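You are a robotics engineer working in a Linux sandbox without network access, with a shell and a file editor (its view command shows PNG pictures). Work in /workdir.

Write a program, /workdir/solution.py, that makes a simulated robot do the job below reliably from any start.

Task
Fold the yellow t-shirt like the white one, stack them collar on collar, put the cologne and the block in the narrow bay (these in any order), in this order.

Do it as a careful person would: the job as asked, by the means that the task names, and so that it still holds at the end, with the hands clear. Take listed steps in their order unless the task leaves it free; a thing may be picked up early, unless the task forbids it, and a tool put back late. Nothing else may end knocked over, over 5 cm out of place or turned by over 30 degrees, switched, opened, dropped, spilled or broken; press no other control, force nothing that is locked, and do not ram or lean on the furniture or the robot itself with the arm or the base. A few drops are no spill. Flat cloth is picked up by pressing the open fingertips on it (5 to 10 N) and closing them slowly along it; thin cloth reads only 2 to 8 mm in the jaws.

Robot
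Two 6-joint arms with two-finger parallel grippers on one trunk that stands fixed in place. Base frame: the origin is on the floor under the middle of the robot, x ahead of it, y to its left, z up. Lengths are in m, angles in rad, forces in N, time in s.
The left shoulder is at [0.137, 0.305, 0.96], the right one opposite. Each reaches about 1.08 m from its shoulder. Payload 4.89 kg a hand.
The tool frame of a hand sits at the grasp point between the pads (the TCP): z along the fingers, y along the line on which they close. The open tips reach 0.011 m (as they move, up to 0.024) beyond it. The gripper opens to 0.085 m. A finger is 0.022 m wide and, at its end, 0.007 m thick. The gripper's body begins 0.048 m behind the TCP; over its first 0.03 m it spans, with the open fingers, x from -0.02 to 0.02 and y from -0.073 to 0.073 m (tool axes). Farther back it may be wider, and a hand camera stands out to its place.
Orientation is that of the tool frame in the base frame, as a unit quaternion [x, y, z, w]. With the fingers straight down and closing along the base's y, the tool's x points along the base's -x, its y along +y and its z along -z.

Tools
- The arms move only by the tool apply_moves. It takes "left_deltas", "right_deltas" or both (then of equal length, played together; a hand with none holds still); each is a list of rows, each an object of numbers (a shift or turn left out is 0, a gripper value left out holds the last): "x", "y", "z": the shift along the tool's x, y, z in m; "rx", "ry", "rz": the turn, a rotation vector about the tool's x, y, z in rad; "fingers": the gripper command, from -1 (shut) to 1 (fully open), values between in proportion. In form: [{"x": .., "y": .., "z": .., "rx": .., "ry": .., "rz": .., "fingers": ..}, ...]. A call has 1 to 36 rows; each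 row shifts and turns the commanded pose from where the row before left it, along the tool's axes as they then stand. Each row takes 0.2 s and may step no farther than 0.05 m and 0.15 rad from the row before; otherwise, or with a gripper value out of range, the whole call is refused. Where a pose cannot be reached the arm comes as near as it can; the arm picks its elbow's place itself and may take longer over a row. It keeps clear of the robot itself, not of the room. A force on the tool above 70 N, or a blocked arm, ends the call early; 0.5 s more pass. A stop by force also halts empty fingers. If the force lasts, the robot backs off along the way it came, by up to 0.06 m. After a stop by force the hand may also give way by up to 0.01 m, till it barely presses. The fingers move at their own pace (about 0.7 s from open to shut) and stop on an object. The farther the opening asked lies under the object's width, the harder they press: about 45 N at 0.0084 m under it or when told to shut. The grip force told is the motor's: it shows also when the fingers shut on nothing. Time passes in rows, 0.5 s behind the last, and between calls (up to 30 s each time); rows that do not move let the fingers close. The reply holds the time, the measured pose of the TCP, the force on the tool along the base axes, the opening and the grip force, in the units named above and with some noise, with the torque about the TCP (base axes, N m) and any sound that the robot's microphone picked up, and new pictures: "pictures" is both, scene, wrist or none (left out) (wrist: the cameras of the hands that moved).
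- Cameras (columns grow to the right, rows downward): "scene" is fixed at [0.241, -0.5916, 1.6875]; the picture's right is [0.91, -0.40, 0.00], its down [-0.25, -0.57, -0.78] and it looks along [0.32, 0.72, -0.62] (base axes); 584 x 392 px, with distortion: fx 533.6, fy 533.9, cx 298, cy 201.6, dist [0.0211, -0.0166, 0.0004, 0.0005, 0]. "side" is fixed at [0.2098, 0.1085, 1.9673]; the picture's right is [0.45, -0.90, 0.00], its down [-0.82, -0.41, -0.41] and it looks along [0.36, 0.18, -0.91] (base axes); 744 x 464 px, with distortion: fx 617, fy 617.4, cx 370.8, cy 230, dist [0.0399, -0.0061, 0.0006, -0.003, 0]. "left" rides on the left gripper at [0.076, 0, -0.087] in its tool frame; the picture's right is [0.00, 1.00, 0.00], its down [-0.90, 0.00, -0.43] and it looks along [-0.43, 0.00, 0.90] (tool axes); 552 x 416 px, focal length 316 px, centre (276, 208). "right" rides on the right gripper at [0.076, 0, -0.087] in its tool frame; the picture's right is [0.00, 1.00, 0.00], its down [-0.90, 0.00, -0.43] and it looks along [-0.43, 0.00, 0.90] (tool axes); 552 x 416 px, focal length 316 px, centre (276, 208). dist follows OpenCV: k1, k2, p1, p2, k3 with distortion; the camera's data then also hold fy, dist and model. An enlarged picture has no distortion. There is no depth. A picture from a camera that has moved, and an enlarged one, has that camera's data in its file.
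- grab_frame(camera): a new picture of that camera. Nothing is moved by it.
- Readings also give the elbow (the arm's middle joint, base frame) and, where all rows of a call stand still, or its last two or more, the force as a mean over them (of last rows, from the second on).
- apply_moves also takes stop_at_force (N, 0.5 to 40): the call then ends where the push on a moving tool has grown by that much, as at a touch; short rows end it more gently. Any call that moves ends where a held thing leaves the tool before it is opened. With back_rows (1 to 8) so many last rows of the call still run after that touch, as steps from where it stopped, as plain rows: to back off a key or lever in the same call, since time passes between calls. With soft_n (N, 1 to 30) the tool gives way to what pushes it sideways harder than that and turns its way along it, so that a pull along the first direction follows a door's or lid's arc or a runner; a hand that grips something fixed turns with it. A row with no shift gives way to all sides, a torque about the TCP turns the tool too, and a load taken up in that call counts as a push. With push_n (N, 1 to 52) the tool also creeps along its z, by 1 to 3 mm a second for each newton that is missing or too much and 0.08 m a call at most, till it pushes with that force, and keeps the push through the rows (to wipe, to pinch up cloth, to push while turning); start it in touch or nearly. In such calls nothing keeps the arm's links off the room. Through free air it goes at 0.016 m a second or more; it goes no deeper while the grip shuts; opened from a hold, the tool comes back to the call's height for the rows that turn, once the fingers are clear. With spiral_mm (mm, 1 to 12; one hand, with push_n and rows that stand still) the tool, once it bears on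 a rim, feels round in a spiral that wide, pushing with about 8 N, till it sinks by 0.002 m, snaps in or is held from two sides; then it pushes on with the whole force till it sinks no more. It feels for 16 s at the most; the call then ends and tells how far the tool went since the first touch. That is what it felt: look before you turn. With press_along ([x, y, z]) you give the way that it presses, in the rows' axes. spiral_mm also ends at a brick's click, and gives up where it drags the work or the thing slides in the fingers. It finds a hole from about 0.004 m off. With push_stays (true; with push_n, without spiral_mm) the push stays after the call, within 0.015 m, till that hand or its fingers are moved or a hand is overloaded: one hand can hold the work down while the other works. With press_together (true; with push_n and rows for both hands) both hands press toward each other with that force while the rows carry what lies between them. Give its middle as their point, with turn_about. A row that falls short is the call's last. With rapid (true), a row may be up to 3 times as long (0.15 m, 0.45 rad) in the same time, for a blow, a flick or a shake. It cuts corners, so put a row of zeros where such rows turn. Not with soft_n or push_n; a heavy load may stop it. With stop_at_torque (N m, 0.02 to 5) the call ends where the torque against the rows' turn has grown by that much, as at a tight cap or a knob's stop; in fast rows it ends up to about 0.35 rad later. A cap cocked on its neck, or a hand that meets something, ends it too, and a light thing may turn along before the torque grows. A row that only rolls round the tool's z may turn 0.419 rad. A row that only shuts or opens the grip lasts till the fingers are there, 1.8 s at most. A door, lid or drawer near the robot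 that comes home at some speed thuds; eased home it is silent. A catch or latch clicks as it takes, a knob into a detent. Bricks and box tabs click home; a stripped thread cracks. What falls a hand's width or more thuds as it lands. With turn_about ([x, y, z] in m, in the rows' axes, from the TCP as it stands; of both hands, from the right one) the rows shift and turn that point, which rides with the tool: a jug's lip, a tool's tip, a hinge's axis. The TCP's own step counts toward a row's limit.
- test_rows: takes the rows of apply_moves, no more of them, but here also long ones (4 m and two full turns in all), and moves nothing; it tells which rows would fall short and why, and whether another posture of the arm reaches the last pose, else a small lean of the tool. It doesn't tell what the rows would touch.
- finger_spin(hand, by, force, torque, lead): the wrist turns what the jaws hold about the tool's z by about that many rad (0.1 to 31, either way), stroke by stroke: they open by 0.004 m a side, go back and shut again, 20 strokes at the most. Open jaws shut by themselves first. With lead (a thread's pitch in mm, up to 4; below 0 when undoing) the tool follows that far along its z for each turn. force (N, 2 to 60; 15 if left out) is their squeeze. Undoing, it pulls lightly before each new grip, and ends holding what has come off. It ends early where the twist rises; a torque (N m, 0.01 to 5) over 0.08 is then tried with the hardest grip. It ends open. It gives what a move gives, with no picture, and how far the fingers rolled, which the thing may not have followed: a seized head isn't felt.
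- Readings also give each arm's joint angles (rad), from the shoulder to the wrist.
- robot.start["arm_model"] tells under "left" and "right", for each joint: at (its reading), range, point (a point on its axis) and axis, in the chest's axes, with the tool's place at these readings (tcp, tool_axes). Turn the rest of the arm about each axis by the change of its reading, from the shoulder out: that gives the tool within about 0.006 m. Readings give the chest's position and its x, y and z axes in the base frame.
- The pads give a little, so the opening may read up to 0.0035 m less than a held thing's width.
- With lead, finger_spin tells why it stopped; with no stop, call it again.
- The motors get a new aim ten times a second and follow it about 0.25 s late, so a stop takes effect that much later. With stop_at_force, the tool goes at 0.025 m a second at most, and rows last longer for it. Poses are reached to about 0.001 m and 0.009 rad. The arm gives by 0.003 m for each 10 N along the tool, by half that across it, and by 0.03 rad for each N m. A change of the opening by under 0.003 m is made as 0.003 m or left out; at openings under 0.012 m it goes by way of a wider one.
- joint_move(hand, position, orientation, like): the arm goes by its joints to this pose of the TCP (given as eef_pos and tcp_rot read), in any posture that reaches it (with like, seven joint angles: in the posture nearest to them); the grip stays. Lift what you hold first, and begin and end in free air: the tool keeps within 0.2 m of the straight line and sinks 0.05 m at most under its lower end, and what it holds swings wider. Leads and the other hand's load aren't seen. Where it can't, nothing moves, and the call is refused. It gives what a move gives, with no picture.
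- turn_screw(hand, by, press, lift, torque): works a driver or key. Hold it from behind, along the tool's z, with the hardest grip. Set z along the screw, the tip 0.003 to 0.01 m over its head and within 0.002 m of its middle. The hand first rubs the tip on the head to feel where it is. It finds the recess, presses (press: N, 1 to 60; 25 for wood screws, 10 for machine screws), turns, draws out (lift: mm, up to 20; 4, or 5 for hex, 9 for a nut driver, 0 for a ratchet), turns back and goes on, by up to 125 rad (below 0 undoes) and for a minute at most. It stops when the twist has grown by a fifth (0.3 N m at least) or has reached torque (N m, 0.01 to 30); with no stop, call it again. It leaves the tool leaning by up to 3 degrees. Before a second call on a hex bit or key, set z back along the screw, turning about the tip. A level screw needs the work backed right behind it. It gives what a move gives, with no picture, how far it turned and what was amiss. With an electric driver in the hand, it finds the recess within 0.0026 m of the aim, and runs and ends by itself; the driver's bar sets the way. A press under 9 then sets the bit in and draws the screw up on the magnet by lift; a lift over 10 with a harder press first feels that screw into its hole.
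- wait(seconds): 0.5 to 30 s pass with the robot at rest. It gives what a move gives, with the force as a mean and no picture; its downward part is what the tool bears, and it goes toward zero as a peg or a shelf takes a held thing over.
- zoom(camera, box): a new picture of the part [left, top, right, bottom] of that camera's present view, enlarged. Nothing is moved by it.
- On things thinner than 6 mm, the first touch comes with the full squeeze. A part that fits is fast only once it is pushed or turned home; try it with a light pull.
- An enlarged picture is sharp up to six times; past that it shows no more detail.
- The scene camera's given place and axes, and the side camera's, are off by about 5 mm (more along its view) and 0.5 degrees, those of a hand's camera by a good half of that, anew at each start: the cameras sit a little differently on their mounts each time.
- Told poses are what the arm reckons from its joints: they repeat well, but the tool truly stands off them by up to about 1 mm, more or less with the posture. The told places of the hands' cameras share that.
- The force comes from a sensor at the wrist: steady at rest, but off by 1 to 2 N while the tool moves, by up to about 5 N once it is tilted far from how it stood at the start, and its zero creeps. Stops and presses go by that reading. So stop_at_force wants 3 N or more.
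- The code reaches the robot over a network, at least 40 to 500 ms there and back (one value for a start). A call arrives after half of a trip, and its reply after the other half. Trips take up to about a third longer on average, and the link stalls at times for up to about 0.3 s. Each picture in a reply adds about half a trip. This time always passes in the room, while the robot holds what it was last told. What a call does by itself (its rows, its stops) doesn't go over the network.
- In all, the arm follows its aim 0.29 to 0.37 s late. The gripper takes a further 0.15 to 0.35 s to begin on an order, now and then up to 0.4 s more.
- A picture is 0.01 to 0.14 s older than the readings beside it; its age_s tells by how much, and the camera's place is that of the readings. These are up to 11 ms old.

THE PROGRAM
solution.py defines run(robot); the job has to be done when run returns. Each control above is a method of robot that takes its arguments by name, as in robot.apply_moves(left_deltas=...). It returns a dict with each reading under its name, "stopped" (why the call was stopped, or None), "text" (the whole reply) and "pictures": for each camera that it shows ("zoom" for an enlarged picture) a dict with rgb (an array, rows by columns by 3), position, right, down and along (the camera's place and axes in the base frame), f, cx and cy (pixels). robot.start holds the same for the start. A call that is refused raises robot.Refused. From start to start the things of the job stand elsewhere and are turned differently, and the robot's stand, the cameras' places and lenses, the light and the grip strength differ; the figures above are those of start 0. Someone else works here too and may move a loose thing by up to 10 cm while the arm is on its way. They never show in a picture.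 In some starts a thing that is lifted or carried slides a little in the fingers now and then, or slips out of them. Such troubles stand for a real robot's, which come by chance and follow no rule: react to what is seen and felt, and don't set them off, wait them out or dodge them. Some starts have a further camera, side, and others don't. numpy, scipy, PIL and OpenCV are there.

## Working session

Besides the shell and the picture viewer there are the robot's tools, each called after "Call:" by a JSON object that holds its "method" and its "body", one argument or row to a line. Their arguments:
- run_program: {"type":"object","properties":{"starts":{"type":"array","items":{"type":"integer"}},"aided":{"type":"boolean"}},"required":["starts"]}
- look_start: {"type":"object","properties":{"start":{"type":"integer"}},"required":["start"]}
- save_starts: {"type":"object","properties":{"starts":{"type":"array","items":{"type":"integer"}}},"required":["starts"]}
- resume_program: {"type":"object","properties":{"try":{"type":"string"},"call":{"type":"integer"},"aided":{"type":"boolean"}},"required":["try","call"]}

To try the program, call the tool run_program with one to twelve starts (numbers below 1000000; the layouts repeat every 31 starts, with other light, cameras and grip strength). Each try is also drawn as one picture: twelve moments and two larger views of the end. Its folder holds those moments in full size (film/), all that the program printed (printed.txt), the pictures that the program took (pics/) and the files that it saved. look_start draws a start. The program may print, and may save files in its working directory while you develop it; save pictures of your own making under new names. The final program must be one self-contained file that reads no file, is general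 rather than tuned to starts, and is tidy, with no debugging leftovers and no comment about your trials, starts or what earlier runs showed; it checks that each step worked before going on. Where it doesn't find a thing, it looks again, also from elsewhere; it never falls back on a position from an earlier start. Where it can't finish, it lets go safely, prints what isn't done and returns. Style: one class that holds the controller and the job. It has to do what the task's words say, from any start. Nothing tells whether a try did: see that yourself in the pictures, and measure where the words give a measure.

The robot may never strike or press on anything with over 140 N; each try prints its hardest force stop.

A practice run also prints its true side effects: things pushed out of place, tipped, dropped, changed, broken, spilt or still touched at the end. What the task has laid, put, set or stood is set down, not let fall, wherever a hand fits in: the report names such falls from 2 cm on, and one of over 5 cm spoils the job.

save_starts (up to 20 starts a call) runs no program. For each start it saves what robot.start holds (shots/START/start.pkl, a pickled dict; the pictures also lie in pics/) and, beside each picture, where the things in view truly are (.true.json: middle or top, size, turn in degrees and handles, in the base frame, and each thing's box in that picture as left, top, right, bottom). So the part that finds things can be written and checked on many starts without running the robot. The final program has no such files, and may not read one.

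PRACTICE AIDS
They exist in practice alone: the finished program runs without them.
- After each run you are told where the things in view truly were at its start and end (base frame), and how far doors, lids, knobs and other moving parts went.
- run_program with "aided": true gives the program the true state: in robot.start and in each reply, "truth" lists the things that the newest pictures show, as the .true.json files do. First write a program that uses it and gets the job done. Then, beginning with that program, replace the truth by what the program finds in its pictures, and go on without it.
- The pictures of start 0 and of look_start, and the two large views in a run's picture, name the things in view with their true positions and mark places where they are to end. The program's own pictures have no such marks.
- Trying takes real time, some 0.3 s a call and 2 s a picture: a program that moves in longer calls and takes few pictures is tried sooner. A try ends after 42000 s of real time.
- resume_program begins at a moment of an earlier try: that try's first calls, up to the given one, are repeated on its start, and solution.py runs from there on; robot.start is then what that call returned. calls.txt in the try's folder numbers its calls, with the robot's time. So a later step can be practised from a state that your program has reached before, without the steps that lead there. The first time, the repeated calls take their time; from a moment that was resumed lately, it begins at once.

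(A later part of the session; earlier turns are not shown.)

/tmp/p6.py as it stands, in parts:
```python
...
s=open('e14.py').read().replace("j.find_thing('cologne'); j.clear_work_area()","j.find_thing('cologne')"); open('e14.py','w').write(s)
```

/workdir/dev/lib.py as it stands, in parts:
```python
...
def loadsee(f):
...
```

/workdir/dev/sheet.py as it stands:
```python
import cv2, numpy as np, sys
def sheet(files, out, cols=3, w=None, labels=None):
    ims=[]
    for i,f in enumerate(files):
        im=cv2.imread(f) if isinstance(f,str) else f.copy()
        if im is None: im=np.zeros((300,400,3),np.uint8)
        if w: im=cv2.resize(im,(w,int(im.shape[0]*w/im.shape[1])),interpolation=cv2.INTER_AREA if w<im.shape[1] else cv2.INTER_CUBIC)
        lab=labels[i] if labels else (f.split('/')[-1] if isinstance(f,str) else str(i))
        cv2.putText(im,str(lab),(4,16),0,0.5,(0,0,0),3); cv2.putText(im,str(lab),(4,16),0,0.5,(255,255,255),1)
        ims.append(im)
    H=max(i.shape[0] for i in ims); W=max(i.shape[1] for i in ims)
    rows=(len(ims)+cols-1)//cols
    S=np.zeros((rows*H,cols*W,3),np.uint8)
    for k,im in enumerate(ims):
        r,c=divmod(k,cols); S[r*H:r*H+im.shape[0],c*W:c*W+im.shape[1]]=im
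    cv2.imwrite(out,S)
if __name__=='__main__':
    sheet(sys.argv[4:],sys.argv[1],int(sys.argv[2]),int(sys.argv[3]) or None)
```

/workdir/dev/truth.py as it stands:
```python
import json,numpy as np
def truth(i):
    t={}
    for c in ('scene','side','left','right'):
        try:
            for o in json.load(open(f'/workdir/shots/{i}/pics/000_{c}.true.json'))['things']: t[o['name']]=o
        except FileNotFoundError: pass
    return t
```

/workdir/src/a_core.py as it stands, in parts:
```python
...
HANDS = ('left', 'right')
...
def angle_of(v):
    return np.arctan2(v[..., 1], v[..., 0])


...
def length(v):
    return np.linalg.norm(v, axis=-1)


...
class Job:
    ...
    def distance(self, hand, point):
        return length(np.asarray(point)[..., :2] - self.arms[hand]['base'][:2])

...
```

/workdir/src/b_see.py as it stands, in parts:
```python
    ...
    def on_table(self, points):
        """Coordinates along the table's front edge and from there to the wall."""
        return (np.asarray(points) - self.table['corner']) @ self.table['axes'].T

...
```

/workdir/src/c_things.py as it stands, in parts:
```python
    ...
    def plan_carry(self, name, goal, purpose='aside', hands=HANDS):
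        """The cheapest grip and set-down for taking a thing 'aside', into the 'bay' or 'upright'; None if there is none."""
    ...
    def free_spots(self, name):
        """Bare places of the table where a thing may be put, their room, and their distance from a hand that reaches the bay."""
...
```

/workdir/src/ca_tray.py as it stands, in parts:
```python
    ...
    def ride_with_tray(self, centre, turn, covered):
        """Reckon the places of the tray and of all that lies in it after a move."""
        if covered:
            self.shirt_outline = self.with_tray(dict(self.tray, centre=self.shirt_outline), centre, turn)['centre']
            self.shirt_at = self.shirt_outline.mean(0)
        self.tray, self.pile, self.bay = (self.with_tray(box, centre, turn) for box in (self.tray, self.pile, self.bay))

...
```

```bash
cd /workdir; tail -c +29001 src/d_cloth.py; cat src/f_fold.py; cat dev/devjob.py dev/e14.py dev/lib.py dev/ed.py
```

```text
    # ---------------------------------------------------------------- folding

    def fold_in_half(self, view, fit):
        """Lift the shirt at both ends of its middle line and lay it down with the lower half underneath."""
        inside = self.in_shirt(fit, view['outline'])
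        across = inside[abs(inside[:, 0] - HALFWAY) < 0.006, 1]
        places = [(HALFWAY, min(across.max(), 0.155) - 0.016), (HALFWAY, max(across.min(), -0.155) + 0.016)]
        self.note('folding the shirt in two')
        self.hang_by(view, fit['origin'] + places @ fit['axes'], [fit['axes'][0]] * 2, HALF_HOLD, -fit['axes'][0], strictness=1.0)

    def halved_flaw(self, view, fit):
        """The worst fault of the halved shirt, as a multiple of what may be left when it is stacked."""
        if view['print'] is None or fit['score'] < 0.3:
            return np.inf
        along, across = self.in_shirt(fit, view['outline']).T
        fold = along[(along < 0.3) & (abs(across) < 0.11)]
        return self.worst(length=abs(np.ptp(along[abs(across) < 0.11]) - self.pile['size'][0]) / 0.025, fold=np.ptp(fold) / 0.025,
                          top=self.shortfall(view, fit, 'collar', 'shoulder') / 0.03,
                          chest=self.creased(view, fit, (0.25, 0.355), 0.085) / 4.0)

    @staticmethod
    def lay_points(pile, order, across):
        """Places over a pile for the left and the right hand; with order 1 the left one holds the collar end."""
        return [pile['centre'] + (grip - pile['size'][0] / 2) * pile['along'] + across * left_of(pile['along'])
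                for grip in SIDE_GRIPS[::order]]

    def stacking_slack(self, pile, order):
        """How much reach the arms have to spare when they lay the shirt on a pile (or on each of many)."""
        limits = [0.1 * (order * pile['along'] @ self.baseline + 0.3)]
        stations = [[at_height(point, self.z + 0.07) for point in self.lay_points(pile, order, across)] for across in (-CREASE, CREASE)]
        for points in stations:
            for hand, point in zip(HANDS, points):
                limits += [1.02 - self.distance(hand, point), self.distance(hand, point) - 0.33,
                           self.table['size'][1] - 0.08 - self.on_table(point[..., :2])[..., 1]]
        slack = np.atleast_1d(np.min(limits, 0))
        near = slack > -0.02
        for points in stations if near.any() else ():
            gap = self.likely_gap({hand: point.reshape(-1, 3)[near] for hand, point in zip(HANDS, points)})
            slack[near] = np.minimum(slack[near], gap + 0.01)
        return slack

    def stacking_places(self, order, clear=True):
        """(costs, centres, turns) of the tray's moves after which both hands reach all of the white shirt, least first."""
        centres, turns = self.tray_places(clear)
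        slack = self.stacking_slack(self.with_tray(self.pile, centres, turns), order)
        costs = length(centres - self.tray['centre']) + 0.15 * abs(turns) + 6 * np.maximum(0.02 - slack, 0)
        costs[1:] += 0.1
        best = [i for i in np.argsort(costs) if slack[i] > -0.02]
        return costs[best], centres[best], turns[best]

    def stacking_stands(self):
        """For each order of the hands, the place that the tray takes by its least move, with that move's cost and turn."""
        stands = {}
        for order in (1, -1):
            costs, centres, turns = self.stacking_places(order, False)
            if len(costs):
                stands[order] = dict(self.with_tray(self.tray, centres[0], turns[0]), cost=costs[0], turn=turns[0])
        return stands

    def stacking_limits(self, pairs, cover, collar, stands):
        """How well the hands reach a side of the halved shirt, and how much room that leaves for the tray."""
        limits = [np.full(len(cover), -0.1)]
        for order, tray in stands.items():
            reach = np.min([np.maximum(*(self.distance(hand, place) for hand, place in zip(HANDS, pair[::order]))) for pair in pairs], 0)
            limits.append(np.minimum(np.minimum(HALF_HOLD['reach'] - reach, self.outside(tray, cover).min(1) - 0.01),
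                                     0.1 * (order * collar @ self.baseline + 0.1)) - 0.04 * tray['cost'])
        return [np.max(limits, 0)]

    def plan_stack(self, fit):
        """Which side to lift, with which hand at the collar end, and where the tray has to stand for it."""
        plans = []
        for order in (1, -1):
            costs, centres, turns = self.stacking_places(order)
            for cost, centre, turn in zip(costs[:1500], centres, turns):
                slide = (centre, turn) if turn or length(centre - self.tray['centre']) else None
                if slide and not self.tray_grip(*slide):
                    continue
                ends = self.lay_points(self.with_tray(self.pile, centre, turn), order, 0.0)
                for side in (1, -1):
                    places = fit['origin'] + [(HALFWAY + grip, side * CREASE) for grip in SIDE_GRIPS[::order]] @ fit['axes']
                    twists = [self.line_of(*ends) - self.line_of(*places) + self.bearing(hand, place) - self.bearing(hand, end)
                              for hand, place, end in zip(HANDS, places, ends)]
                    effort, poses = self.pinch_pair(places, [fit['axes'][1]] * 2, 1.0, twists)
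                    plans.append(dict(cost=3 * cost + effort + 10 * (poses is None), order=order, side=side, slide=slide,
                                      places=dict(zip(HANDS, places)), poses=poses))
                break
        return min(plans, key=lambda plan: plan['cost'], default=None)

    def stack(self, view, fit):
        """Take the next step toward stacking the halved shirt: clear the way, place shirt and tray, or lay it on."""
        self.find_tray(self.tray['centre'])
        plan = self.plan_stack(fit)
        with self.without_things():
            free = self.plan_stack(fit)
        if free is None:
            self.shake_out(view)
        elif plan is None or plan['cost'] > free['cost'] + 3:
            stand = free['slide'] or (self.tray['centre'], 0.0)
            self.park_things([(self.swept_by_tray(*stand), 0.07), (self.shirt_outline[::4], 0.0)])
        elif plan['poses'] is None:
            self.bring_within_reach(view, plan['places'], 0.96)
        elif plan['slide']:
            self.tray_drawn = True
            self.slide_tray(self.with_tray(self.tray, *plan['slide']), plan['slide'][1])
        else:
            self.fold_onto_pile(plan)

    def fold_onto_pile(self, plan):
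        """Hang the halved shirt by one side's fold line and lay it on the white one, out and back, so that both
        sides end underneath."""
        self.note('folding the sides under and laying the shirt on the white one')
        middle, line, span = self.take_hold(plan['poses'], 0.014)
        way = plan['side'] * left_of(self.pile['along'])

        def over_pile(across, height):
            ends = self.lay_points(self.pile, plan['order'], plan['side'] * across)
            return self.between(sum(ends) / 2, self.line_of(*ends), span, PILE_HEIGHT + height)

        top = PILE_HEIGHT + SIDE_LAY[0][1] + 0.02
        self.play(self.raised(0.03), self.between(middle, line, span, top), speed=0.15)
        self.play(*self.swing(middle, line, span, self.lay_points(self.pile, plan['order'], plan['side'] * SIDE_LAY[0][0]), top), speed=0.15)
        self.shirt_at, self.shape = self.pile['centre'], 'folded'
        self.play(*(over_pile(*step) for step in SIDE_LAY[:-1]), self.trailing(over_pile(*SIDE_LAY[-1]), way), speed=0.1)
        self.slip_off(HANDS, way, 0.02)

    def swing(self, middle, line, span, goals, height):
        """Stages that take a hold across to the two hands' goals."""
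        return [self.between(middle + part * (sum(goals) / 2 - middle), line + part * (self.line_of(*goals) - line), span, height)
                for part in np.linspace(0, 1, 7)[1:]]

    def stack_flaw(self, view):
        """The worst fault of the shirt on the pile, as a multiple of what a neat stack may have."""
        if view['print'] is None:
            return np.inf
        places, half = self.within(self.pile, view['outline']), self.pile['size'] / 2
        low, high = places.min(0), places.max(0)
        middle, sun = (low + high) / 2, self.within(self.pile, view['print'])
        jutting = []
        for k, sign in itertools.product((0, 1), (1, -1)):
            out = sign * (places[:, k] - middle[k])
            rim = out[(out > 0) & (abs(places[:, 1 - k] - middle[1 - k]) < 0.75 * half[1 - k])]
            jutting.append(out.max() - np.percentile(rim, 60) - 0.012 * (k == 0 and sign == 1))
        fit = dict(origin=view['print'] - PRINT[0] * self.pile['along'], axes=np.array([self.pile['along'], left_of(self.pile['along'])]))
        return self.worst(edges=abs(np.array([high - half, low + half])).max() / 0.02, size=abs(high - low - 2 * half).max() / 0.02,
                          jutting=max(jutting) / 0.014, middle=abs(sun[1] - middle[1]) / 0.02,
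                          collar=abs(high[0] - sun[0] - PATTERN[:, 0].max() + PRINT[0]) / 0.022,
                          chest=self.creased(view, fit, (0.25, 0.355), 0.06) / 3.0)


import time, pickle, traceback
np.set_printoptions(precision=3, suppress=True, linewidth=200)
class Counted:
    def __init__(s,r): s.r=r; s.n=0; s.start=r.start; s.Refused=r.Refused
    def __getattr__(s,k):
        f=getattr(s.r,k)
        def g(**a): s.n+=1; return f(**a)
        return g
class Dev(Job):
    def __init__(s, robot):
        s.t0=time.time(); s.truth={}; s.n=0; Job.__init__(s, Counted(robot)); s.read(robot.start)
    def read(s, reply):
        t=reply.get('truth')
        if t:
            for o in (t['things'] if isinstance(t,dict) else t): s.truth[o['name']]=o
        if reply.get('stopped') and 'as much as was asked' not in reply['stopped']: s.note('STOP '+reply['stopped'][:130]+' w %.0f %.0f'%(1000*reply['left_grip_width'],1000*reply['right_grip_width']))
        if 'left_eef_pos' in reply and len(reply['text'].split('clock:')[0])>3 and not reply.get('stopped'): s.note('TEXT '+reply['text'].split('clock:')[0][:150])
        return Job.read(s, reply)
    def note(s, text):
        with open('log.txt','a') as f: f.write('%5.0f|%4.0f %s\n'%(s.state['clock'],time.time()-s.t0,text))
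    film=()
    def shot(s,tag,at,size=0.3,cams=('scene','side')):
        for cam in cams:
            p=s.robot.start['pictures'].get(cam) or getattr(s,'fixed',{}).get(cam)
            if p is None: continue
            c=s.project(p,at); r=size*p['f']/length(at-p['position']); H,W=p['rgb'].shape[:2]
            box=[int(np.clip(c[0]-r,0,W-40)),int(np.clip(c[1]-r,0,H-40)),int(np.clip(c[0]+r,40,W)),int(np.clip(c[1]+r,40,H))]
            z=s.robot.zoom(camera=cam,box=box)['pictures']['zoom']; s.k=getattr(s,'k',0)+1; cv2.imwrite('shot%02d_%s_%s.png'%(s.k,tag,cam),z['rgb'][...,::-1])
    def move(s, paths, **kw):
        n=len(next(iter(paths.values())))
        if s.film and n==s.film[0] and all(s.opening[h]<0.001 for h in paths) and max(p[-2][2] for p in paths.values())<s.z+0.1:
            cuts=[0,*s.film[1:],n]; s.film=()
            for a,b in zip(cuts,cuts[1:]):
                r=s.move({h:p[a:b] for h,p in paths.items()},**kw)
                at=np.mean([s.now(h)[:3] for h in paths],0); at[2]=(at[2]+s.z)/2; s.shot('n%d_%d'%(n,b),at,0.26,('scene',))
                if r: break
            return r
        r=Job.move(s, paths, **kw)
        if r=='a hand fell short': s.note('FELL SHORT '+' '.join('%s now %s want %s'%(h,s.now(h),np.array(paths[h][-1])) for h in paths))
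        if not r:
            for h in paths:
                e=length(s.now(h)[:3]-paths[h][-1][:3])
                if e>0.012: s.note('  off by %.3f %s at %s'%(e,h,paths[h][-1]))
        return r
    def pinch(s, poses, *a, **k):
        r=Job.pinch(s, poses, *a, **k); s.note('  pinch '+' '.join('%s z%.0f t%.1f w%.0f F%.0f'%(h[0],1000*(s.now(h)[2]-s.z),length(s.now(h)[4:6]),1000*s.width(h),s.state[h+'_force'][2]) for h in poses)); return r
    def see_shirt(s):
        v=Job.see_shirt(s); s.n+=1; y=s.truth.get('yellow t-shirt')
        pickle.dump(dict(centre=v['grid'].mean((0,1)),rgb=np.clip(v['rgb'],0,255).astype(np.uint8),mask=np.packbits(v['mask']),truth=y,table=s.table,tray=s.tray,pile=s.pile,bay=s.bay,gains=s.gains,call=s.robot.n,things=s.things,z=s.z,clock=s.state['clock'],shape=s.shape,holds=s.holds,moves=s.moves,tray_home=s.tray_home,tray_aside=s.tray_aside,tray_drawn=s.tray_drawn),open('see%02d.pkl'%s.n,'wb'))
        s.note('  see%02d area %.4f %s call %d'%(s.n,v['mask'].sum()*1e-6,(y['lies_open'],y['top_z']) if y else '',s.robot.n)); return v
    def put_down(s):
        s.note('  widths %.1f %.1f z %.2f %.2f'%(1000*s.width('left'),1000*s.width('right'),s.now('left')[2]-s.z,s.now('right')[2]-s.z)); s.film=(); Job.put_down(s)
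    def worst(s,**f):
        s.note('  '+s.shape+': '+' '.join('%s %.2f'%kv for kv in f.items())); return max(f.values())
    def fit_pattern(s,v,shape='flat'):
        F=Job.fit_pattern(s,v,shape); s.note('  fit %s %.2f %s'%(shape,F['score'],'P' if v['print'] is not None else 'u' if v['face_up'] else '-')); return F
    def find_thing(s,name,*a):
        Job.find_thing(s,name,*a); t=s.things[name]; T=s.truth.get(name)
        s.note('  %s at %s %s q%.2f'%(name,t['place'],'LYING %.2f'%t['yaw'] if t['lying'] else '',t['quality'])+(' err %s tilt %s'%((t['place']-T['centre'][:2]),T.get('tilt')) if T else ''))
    def report(s):
        T=s.truth
        for n,t in s.things.items():
            if n in T: print('   ',n,t['place'],'err',t['place']-T[n]['centre'][:2],'tilt',T[n]['tilt'])
        if 'narrow bay' in T: print('    bay err',s.bay['centre']-T['narrow bay']['top'][:2],s.bay['size'],'pile err',s.pile['centre']-T['folded white t-shirt']['centre'][:2],s.pile['size'],'%.1f'%(np.degrees(angle_of(s.pile['along']))-T['narrow bay']['yaw']),'table',s.table['corner'],s.table['size'])
    def restore(s, f):
        d=pickle.load(open('/workdir/runs/'+f+'.pkl','rb'))
        for k in('table','tray','pile','bay','things','z','gains'): setattr(s,k,d[k])
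        n=d['rgb'].shape[0]; grid=s.grid(d['centre'],n*MAP_STEP+1e-6,MAP_STEP); mask=np.unpackbits(d['mask'])[:n*n].reshape(n,n)>0
        s.shirt_at=grid[mask].mean(0); s.robot.n=d['call']; s.n=int(f[-2:])
        for k in('shape','holds','moves','tray_home','tray_aside','tray_drawn'): setattr(s,k,d.get(k,getattr(s,k)))
        v=s.describe(grid,d['rgb'].astype(np.float32),mask); s.shirt_outline=v['outline'][::4]
        return v
def run(robot):
    import os; S=int(os.getcwd().split('start')[-1])
    j=Dev(robot); j.survey(); j.see_shirt(); j.make_room(); j.clear_work_area(); j.note('cleared')
    if S%2:
        t=j.things['cologne']['place']; h=j.nearer_hand(t); d=heading(S*1.3)
        if j.table_margin(t+0.1*d)<0.05 or j.outside(j.tray,t+0.1*d)<0.05: d=unit(j.table['corner']+j.table['size']/2@j.table['axes']-t)
        p=j.within_reach(h,j.pose(h,at_height(t-0.04*d,j.z+0.072),j.bearing(h,t),opening=0.0))
        j.travel({h:p}); j.move({h:[j.shifted(p,0.075*d)]},speed=0.2); j.move({h:[j.shifted(j.now(h),[0,0,0.1])]}); j.note('knocked')
        j.find_thing('cologne')
    j.see_shirt()
    c,ce,tu=j.stacking_places(1 if S%4<2 else -1)
    for k in range(min(len(c),1500)):
        if k==0 and not tu[0] and not length(ce[0]-j.tray['centre']): j.note('no slide needed'); break
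        if j.tray_grip(ce[k],tu[k]):
            j.note('slide %.2f %.2f'%(length(ce[k]-j.tray['centre']),tu[k])); j.note('slid %s'%j.slide_tray(j.with_tray(j.tray,ce[k],tu[k]),tu[k])); break
    j.note('back %s'%j.return_tray(j.tray_home,False))
    for name in ('cologne','block'): j.note('in bay %s %s'%(name,j.put_in_bay(name)))
    j.go_home(HANDS)
import glob,pickle,sys,time,json
sys.path.insert(0,'/workdir/dev')
from sheet import sheet
from truth import truth
exec(''.join(open(f).read() for f in sorted(glob.glob('/workdir/src/[a-y]*_*.py'))))
np.set_printoptions(precision=3,suppress=True,linewidth=220)
class Fake:
    def __init__(s,i): s.start=pickle.load(open(f'/workdir/shots/{i}/start.pkl','rb'))
def bgr(a): return np.clip(a,0,255).astype(np.uint8)[...,::-1].copy()
def poly(j,im,grid,pts,col,closed=True,t=1): cv2.polylines(im,[np.round(j.cell_of(grid,pts)).astype(np.int32)],closed,col,t)
def boxpts(b): return b['centre']+np.array([[1,1],[1,-1],[-1,-1],[-1,1]])*b['size']/2@np.array([b['along'],left_of(b['along'])])
def tablepts(t): return t['corner']+np.array([[0,0],[1,0],[1,1],[0,1]])*t['size']@t['axes']
def loadpic(f):
    d=json.load(open(f[:-4]+'.json')); p={k:(np.array(v) if isinstance(v,list) else v) for k,v in d.items()}
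    p['rgb']=cv2.imread(f)[...,::-1].copy(); h,w=p['rgb'].shape[:2]; fr=np.ones((h,w),bool)
    if f.endswith(('left.png','right.png')): fr[255:,:175]=False; fr[255:,385:]=False
    p['free']=fr; return p
def loadsee(f):
    d=pickle.load(open(f,'rb')); n=d['rgb'].shape[0]; grid=Job.grid(d['centre'],n*MAP_STEP+1e-6,MAP_STEP); mask=np.unpackbits(d['mask'])[:n*n].reshape(n,n)>0
    o=max(cv2.findContours(mask.astype(np.uint8),cv2.RETR_EXTERNAL,cv2.CHAIN_APPROX_NONE)[0],key=len)
    v=dict(grid=grid,rgb=d['rgb'].astype(np.float32),mask=mask,outline=Job.place_of(grid,o[:,0]),area=mask.sum()*1e-6)
    import re; j=Job(Fake(int(re.search(r'start(\d+)',f).group(1))%31))
    for k in('table','tray','pile','things','z','bay'): setattr(j,k,d.get(k))
    for t in j.things.values(): t.setdefault('lying',False)
    v=j.describe(grid,v['rgb'],mask); j.shirt_at=grid[mask].mean(0); j.shirt_outline=v['outline'][::8]
    return j,v,d
def cropsee(j,v,im,size=0.6,out=None):
    c=j.cell_of(v['grid'],(v['outline'].min(0)+v['outline'].max(0))/2); n=int(size*1000); r=cv2.getRectSubPix(im,(n,n),(float(c[0]),float(c[1])))
    return cv2.resize(r,(out,out),interpolation=cv2.INTER_AREA) if out else r
def sub(f,a,b,n=1):
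    s=open(f).read(); assert s.count(a)>=1,(f,a); open(f,'w').write(s.replace(a,b) if n==0 else s.replace(a,b,n))
def cut(f,a,b,new):
    s=open(f).read(); i=s.index(a); k=s.index(b,i) if b else len(s); open(f,'w').write(s[:i]+new+s[k:])
A,B,C,T,D,E,F,G=('/workdir/src/%s.py'%n for n in('a_core','b_see','c_things','ca_tray','d_cloth','e_open','f_fold','g_job'))
```

```bash
cd /workdir/runs; for s in 1 9 15 25; do echo == $s; cut -c1-170 020_start$s/log.txt | tail -22; ls 020_start$s/*.pkl; done
```

```text
== 1
  173| 179   cologne at [0.874 0.183] LYING 3.06 q0.86 err [0.011 0.   ] tilt 90
  177| 183 moving the cologne aside
  203| 205   cologne at [0.877 0.183] LYING 3.07 q0.87 err [0.01 0.  ] tilt 90
  207| 209 moving the cologne aside
  233| 231   cologne at [0.877 0.183] LYING 3.06 q0.85 err [0.011 0.001] tilt 90
  237| 234 moving the cologne aside
  262| 256   cologne at [0.876 0.184] LYING 3.06 q0.84 err [0.01  0.001] tilt 90
  267| 259 moving the cologne aside
  293| 281   cologne at [0.876 0.184] LYING 3.06 q0.85 err [0.011 0.001] tilt 90
  297| 284 moving the cologne aside
  322| 305   cologne at [0.877 0.183] LYING 3.06 q0.86 err [0.01 0.  ] tilt 90
  327| 309 moving the cologne aside
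  352| 330   cologne at [0.876 0.184] LYING 3.06 q0.85 err [0.01  0.001] tilt 90
  357| 333 moving the cologne aside
  382| 354   cologne at [0.878 0.184] LYING 3.06 q0.84 err [0.01  0.001] tilt 90
  386| 357 moving the cologne aside
  412| 378   cologne at [0.876 0.184] LYING 3.06 q0.85 err [0.01  0.001] tilt 90
  412| 378 in bay cologne False
  417| 381   block at [0.676 0.865]  q0.88 err [-0.004 -0.   ] tilt 0
  419| 384 putting the block into the bay
  449| 412   block at [0.361 0.533]  q0.85 err [-0.003  0.   ] tilt 0
  449| 412 in bay block True
020_start1/see01.pkl
020_start1/see02.pkl
== 9
  168| 192   cologne at [ 0.7   -0.194] LYING 0.32 q0.88 err [-0.011 -0.002] tilt 90
  171| 195 moving the cologne aside
  194| 216   cologne at [ 0.702 -0.195] LYING 0.13 q0.87 err [-0.01 -0.  ] tilt 90
  197| 219 moving the cologne aside
  221| 240   cologne at [ 0.682 -0.215] LYING 0.12 q0.87 err [-0.01 -0.  ] tilt 90
  224| 243 moving the cologne aside
  248| 264   cologne at [ 0.701 -0.194] LYING 0.13 q0.86 err [-0.011 -0.   ] tilt 90
  250| 266 moving the cologne aside
  274| 286   cologne at [ 0.702 -0.194] LYING 0.14 q0.69 err [-0.01 -0.  ] tilt 90
  277| 289 moving the cologne aside
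  300| 310   cologne at [ 0.681 -0.215] LYING 0.12 q0.86 err [-0.011 -0.001] tilt 90
  303| 312 moving the cologne aside
  326| 333   cologne at [ 0.683 -0.216] LYING 0.12 q0.86 err [-0.01  -0.001] tilt 90
  329| 336 moving the cologne aside
  353| 356   cologne at [ 0.681 -0.214] LYING 0.13 q0.87 err [-0.01 -0.  ] tilt 90
  356| 359 moving the cologne aside
  391| 388   cologne at [ 0.701 -0.194] LYING 0.14 q0.86 err [-0.011 -0.001] tilt 90
  391| 388 in bay cologne False
  396| 393   block at [0.735 0.221]  q0.89 err [-0.004 -0.002] tilt 0
  402| 398 putting the block into the bay
  430| 422   block at [ 0.425 -0.152]  q0.87 err [0.001 0.002] tilt 0
  430| 422 in bay block True
020_start9/see01.pkl
020_start9/see02.pkl
== 15
   26|  24 the table is 0.740 m high
   28|  28   cologne at [ 0.713 -0.398]  q0.65 err [-0.001  0.003] tilt 0
   28|  28   block at [ 0.947 -0.439]  q0.81 err [-0.003  0.003] tilt 0
   31|  32   see01 area 0.0352 (0.24, 0.813) call 15
   31|  81 moving the block aside
   85| 125   block at [0.674 0.325]  q0.91 err [0.    0.001] tilt 0
   85| 125 moving the cologne aside
  126| 164   cologne at [0.794 0.325]  q0.82 err [0.    0.002] tilt 0
  126| 164 cleared
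  131| 168 knocked
  136| 173   cologne at [0.793 0.286] LYING 4.64 q0.75 err [0.001 0.014] tilt 69
  143| 179   see02 area 0.0352 (0.24, 0.813) call 53
  143| 179 slide 0.16 -0.26
  152| 185 sliding the tray
  169| 202 slid True
  173| 206 back False
  178| 210   cologne at [0.758 0.294] LYING 4.27 q0.90 err [0.006 0.012] tilt 90
  181| 212 in bay cologne False
  184| 215   block at [0.674 0.324]  q0.91 err [-0.  0.] tilt 0
  186| 218 putting the block into the bay
  210| 240   block at [0.677 0.124]  q0.87 err [-0.     0.001] tilt 0
  210| 240 in bay block True
020_start15/see01.pkl
020_start15/see02.pkl
== 25
   23|  24   block at [ 0.915 -0.003]  q0.80 err [-0.002  0.001] tilt 0
   26|  29   see01 area 0.0342 (0.24, 0.813) call 13
   26|  54 moving the block aside
   65|  88   block at [0.802 0.792]  q0.87 err [-0.002 -0.002] tilt 0
   65|  88 moving the cologne aside
   79| 103 STOP stopped in row 16 (left hand): the held thing left the tool; the commanded pose is now the measured one w 24 85
   88| 108   cologne at [0.924 0.3  ]  q0.57 err [-0.002 -0.002] tilt 0
   88| 108 moving the cologne aside
  118| 137   cologne at [0.722 0.871]  q0.77 err [-0.002 -0.002] tilt 0
  118| 137 cleared
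  124| 142 knocked
  128| 146   cologne at [0.736 0.814] LYING 4.90 q0.88 err [-0.005  0.01 ] tilt 90
  132| 150   see02 area 0.0344 (0.24, 0.813) call 57
  132| 150 slide 0.19 0.52
  136| 154 sliding the tray
  157| 175 slid True
  158| 176 sliding the tray
  178| 196 back True
  183| 201   cologne at [0.736 0.814] LYING 4.90 q0.89 err [-0.005  0.01 ] tilt 90
  186| 210 in bay cologne False
  195| 217   block at [0.802 0.792]  q0.85 err [-0.002 -0.002] tilt 0
  198| 231 in bay block False
020_start25/see01.pkl
020_start25/see02.pkl
```

```bash
cd /workdir/dev; cat > t_lying.py <<'E'
from lib import *
def load(f):
    j,v,d=loadsee('/workdir/runs/%s.pkl'%f)
    j.tray_home=d['tray_home']; j.tray_aside=d['tray_aside']
    return j,v,d
for f,pl,yaw in(('020_start1/see02',(0.876,0.184),3.06),('020_start9/see02',(0.701,-0.194),0.14),('020_start15/see02',(0.758,0.294),4.27),('020_start25/see02',(0.736,0.814),4.9)):
    j,v,d=load(f)
    tr=j.tray_home; j.ride_with_tray(tr['centre'],angle_of(tr['along'])-angle_of(j.tray['along']),False)
    j.things['cologne']=dict(place=np.array(pl),yaw=yaw,lying=True,quality=1)
    spots,room,reach=j.free_spots('cologne'); roomy=np.minimum(room,j.table['size'][1]-0.11-j.on_table(spots)[:,1])
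    print(f,'roomy max',roomy.max(),'near',length(spots[roomy>0.09]-pl).min(initial=1),'table',j.on_table(np.array(pl)),j.table['size'],[j.distance(h,np.array(pl)) for h in HANDS])
    for y in np.arange(0,6.28,0.393):
        j.things['cologne']['yaw']=y
        p=j.plan_carry('cologne',np.array(pl),'upright')
        print('  yaw %.2f'%y, p and (p['hand'],'%.2f'%p['cost'],p['grip'][3:6],p['down'][3:6]))
E
python3 t_lying.py
```

```text
020_start1/see02 roomy max 0.22610301664906002 near 0.001936617082303794 table [0.907 0.181] [1.195 0.615] [np.float64(0.8494699582680957), np.float64(1.0151606818627286)]
  yaw 0.00 None
  yaw 0.39 None
  yaw 0.79 None
  yaw 1.18 ('left', '0.98', array([ 1.179, -0.325, -0.786]), array([0.579, 0.603, 0.394]))
  yaw 1.57 ('left', '1.04', array([ 1.572,  0.001, -0.75 ]), array([0.972, 0.463, 0.678]))
  yaw 1.97 ('left', '1.03', array([-1.177,  0.192, -0.462]), array([-1.777,  0.219,  1.048]))
  yaw 2.36 None
  yaw 2.75 None
  yaw 3.14 None
  yaw 3.54 None
  yaw 3.93 ('left', '0.98', array([0.788, 0.458, 0.461]), array([ 1.188, -0.344, -0.854]))
  yaw 4.32 ('left', '0.99', array([1.181, 0.247, 0.601]), array([ 1.181, -0.35 , -0.852]))
  yaw 4.72 ('left', '1.05', array([ 1.574, -0.002,  0.65 ]), array([ 1.174, -0.356, -0.849]))
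  yaw 5.11 None
  yaw 5.50 None
  yaw 5.90 None
020_start9/see02 roomy max 0.15726915959992172 near 0.04435277217691542 table [0.396 0.24 ] [1.19 0.62] [np.float64(0.8876243574846288), np.float64(0.6796741866512219)]
  yaw 0.00 ('right', '1.24', array([-0.  , -0.85,  0.  ]), array([0.2  , 0.706, 0.143]))
  yaw 0.39 ('right', '0.88', array([ 0.393, -0.785, -0.326]), array([0.793, 0.506, 0.514]))
  yaw 0.79 ('right', '0.97', array([ 0.786, -0.495, -0.495]), array([0.786, 0.615, 0.616]))
  yaw 1.18 ('right', '1.06', array([ 1.179, -0.267, -0.647]), array([0.779, 0.62 , 0.612]))
  yaw 1.57 ('right', '1.33', array([ 1.572,  0.001, -0.7  ]), array([0.972, 0.491, 0.719]))
  yaw 1.97 ('right', '1.35', array([ 1.965,  0.269, -0.646]), array([1.365, 0.178, 0.852]))
  yaw 2.36 ('right', '1.20', array([ 2.358,  0.496, -0.494]), array([ 1.758, -0.162,  0.856]))
  yaw 2.75 ('right', '1.27', array([ 2.751,  0.647, -0.267]), array([ 2.151, -0.477,  0.728]))
  yaw 3.14 None
  yaw 3.54 ('right', '1.30', array([0.395, 0.646, 0.27 ]), array([-0.005, -0.871,  0.004]))
  yaw 3.93 ('right', '0.93', array([0.788, 0.458, 0.461]), array([ 0.788, -0.649, -0.653]))
  yaw 4.32 ('right', '0.94', array([1.181, 0.266, 0.648]), array([ 0.781, -0.618, -0.613]))
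  yaw 4.72 ('right', '1.00', array([ 1.574, -0.003,  0.7  ]), array([ 0.974, -0.489, -0.72 ]))
  yaw 5.11 ('right', '1.11', array([-1.174, -0.406,  0.968]), array([-1.774, -0.105, -0.51 ]))
  yaw 5.50 ('right', '1.17', array([ 2.36 , -0.462,  0.458]), array([ 2.56 ,  0.77 , -0.506]))
  yaw 5.90 ('right', '1.14', array([-0.388, -0.833,  0.341]), array([0.212, 0.656, 0.141]))
020_start15/see02 roomy max 0.08723100220390691 near 1.0 table [0.073 0.144] [1.19 0.62] [np.float64(0.7090667458004218), np.float64(0.9984305934815899)]
  yaw 0.00 ('left', '1.32', array([-0. , -0.7,  0. ]), array([-0.   ,  0.871, -0.   ]))
  yaw 0.39 ('left', '1.14', array([ 0.393, -0.693, -0.287]), array([-0.007,  0.821, -0.006]))
  yaw 0.79 ('left', '1.01', array([ 0.786, -0.742, -0.743]), array([1.386, 0.096, 0.512]))
  yaw 1.18 ('left', '1.09', array([ 1.179, -0.401, -0.97 ]), array([1.379, 0.099, 0.511]))
  yaw 1.57 ('left', '1.41', array([ 1.572,  0.001, -1.05 ]), array([1.372, 0.103, 0.511]))
  yaw 1.97 ('left', '1.43', array([-1.177,  0.23 , -0.554]), array([-1.377, -0.187,  0.953]))
  yaw 2.36 ('left', '1.10', array([-0.784,  0.39 , -0.388]), array([-1.184, -0.385,  0.945]))
  yaw 2.75 ('left', '1.34', array([-0.391,  0.647, -0.267]), array([-0.991, -0.477,  0.728]))
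  yaw 3.14 ('left', '1.12', array([0.002, 0.7  , 0.002]), array([ 0.602, -0.718, -0.493]))
  yaw 3.54 ('left', '1.29', array([0.395, 0.646, 0.27 ]), array([ 0.595, -0.721, -0.488]))
  yaw 3.93 ('left', '1.43', array([0.788, 0.352, 0.355]), array([ 0.788, -0.755, -0.759]))
  yaw 4.32 ('left', '1.32', array([1.181, 0.19 , 0.463]), array([ 0.781, -0.76 , -0.754]))
  yaw 4.72 ('left', '1.20', array([-1.567, -0.003,  0.7  ]), array([-1.767, -0.17 , -0.854]))
  yaw 5.11 ('left', '1.15', array([-1.174, -0.27 ,  0.646]), array([-1.774, -0.176, -0.853]))
  yaw 5.50 ('left', '1.40', array([-0.781, -0.497,  0.493]), array([-0.381,  0.808, -0.324]))
  yaw 5.90 ('left', '2.14', array([ 2.753, -0.509,  0.208]), array([ 2.153,  0.562, -0.852]))
020_start25/see02 roomy max 0.1887410347127111 near 0.22665838967110558 table [0.265 0.532] [1.19  0.615] [np.float64(0.7825765266093789), np.float64(1.4071652426065675)]
  yaw 0.00 None
  yaw 0.39 None
  yaw 0.79 None
  yaw 1.18 None
  yaw 1.57 None
  yaw 1.97 None
  yaw 2.36 ('left', '1.37', array([ 2.358,  0.744, -0.741]), array([ 2.358, -0.369,  0.368]))
  yaw 2.75 ('left', '1.81', array([ 2.751,  0.74 , -0.305]), array([ 2.151, -0.423,  0.645]))
  yaw 3.14 None
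  yaw 3.54 None
  yaw 3.93 None
  yaw 4.32 None
  yaw 4.72 None
  yaw 5.11 None
  yaw 5.50 ('left', '1.41', array([ 2.36 , -0.355,  0.352]), array([ 2.36 ,  0.76 , -0.754]))
  yaw 5.90 None
```

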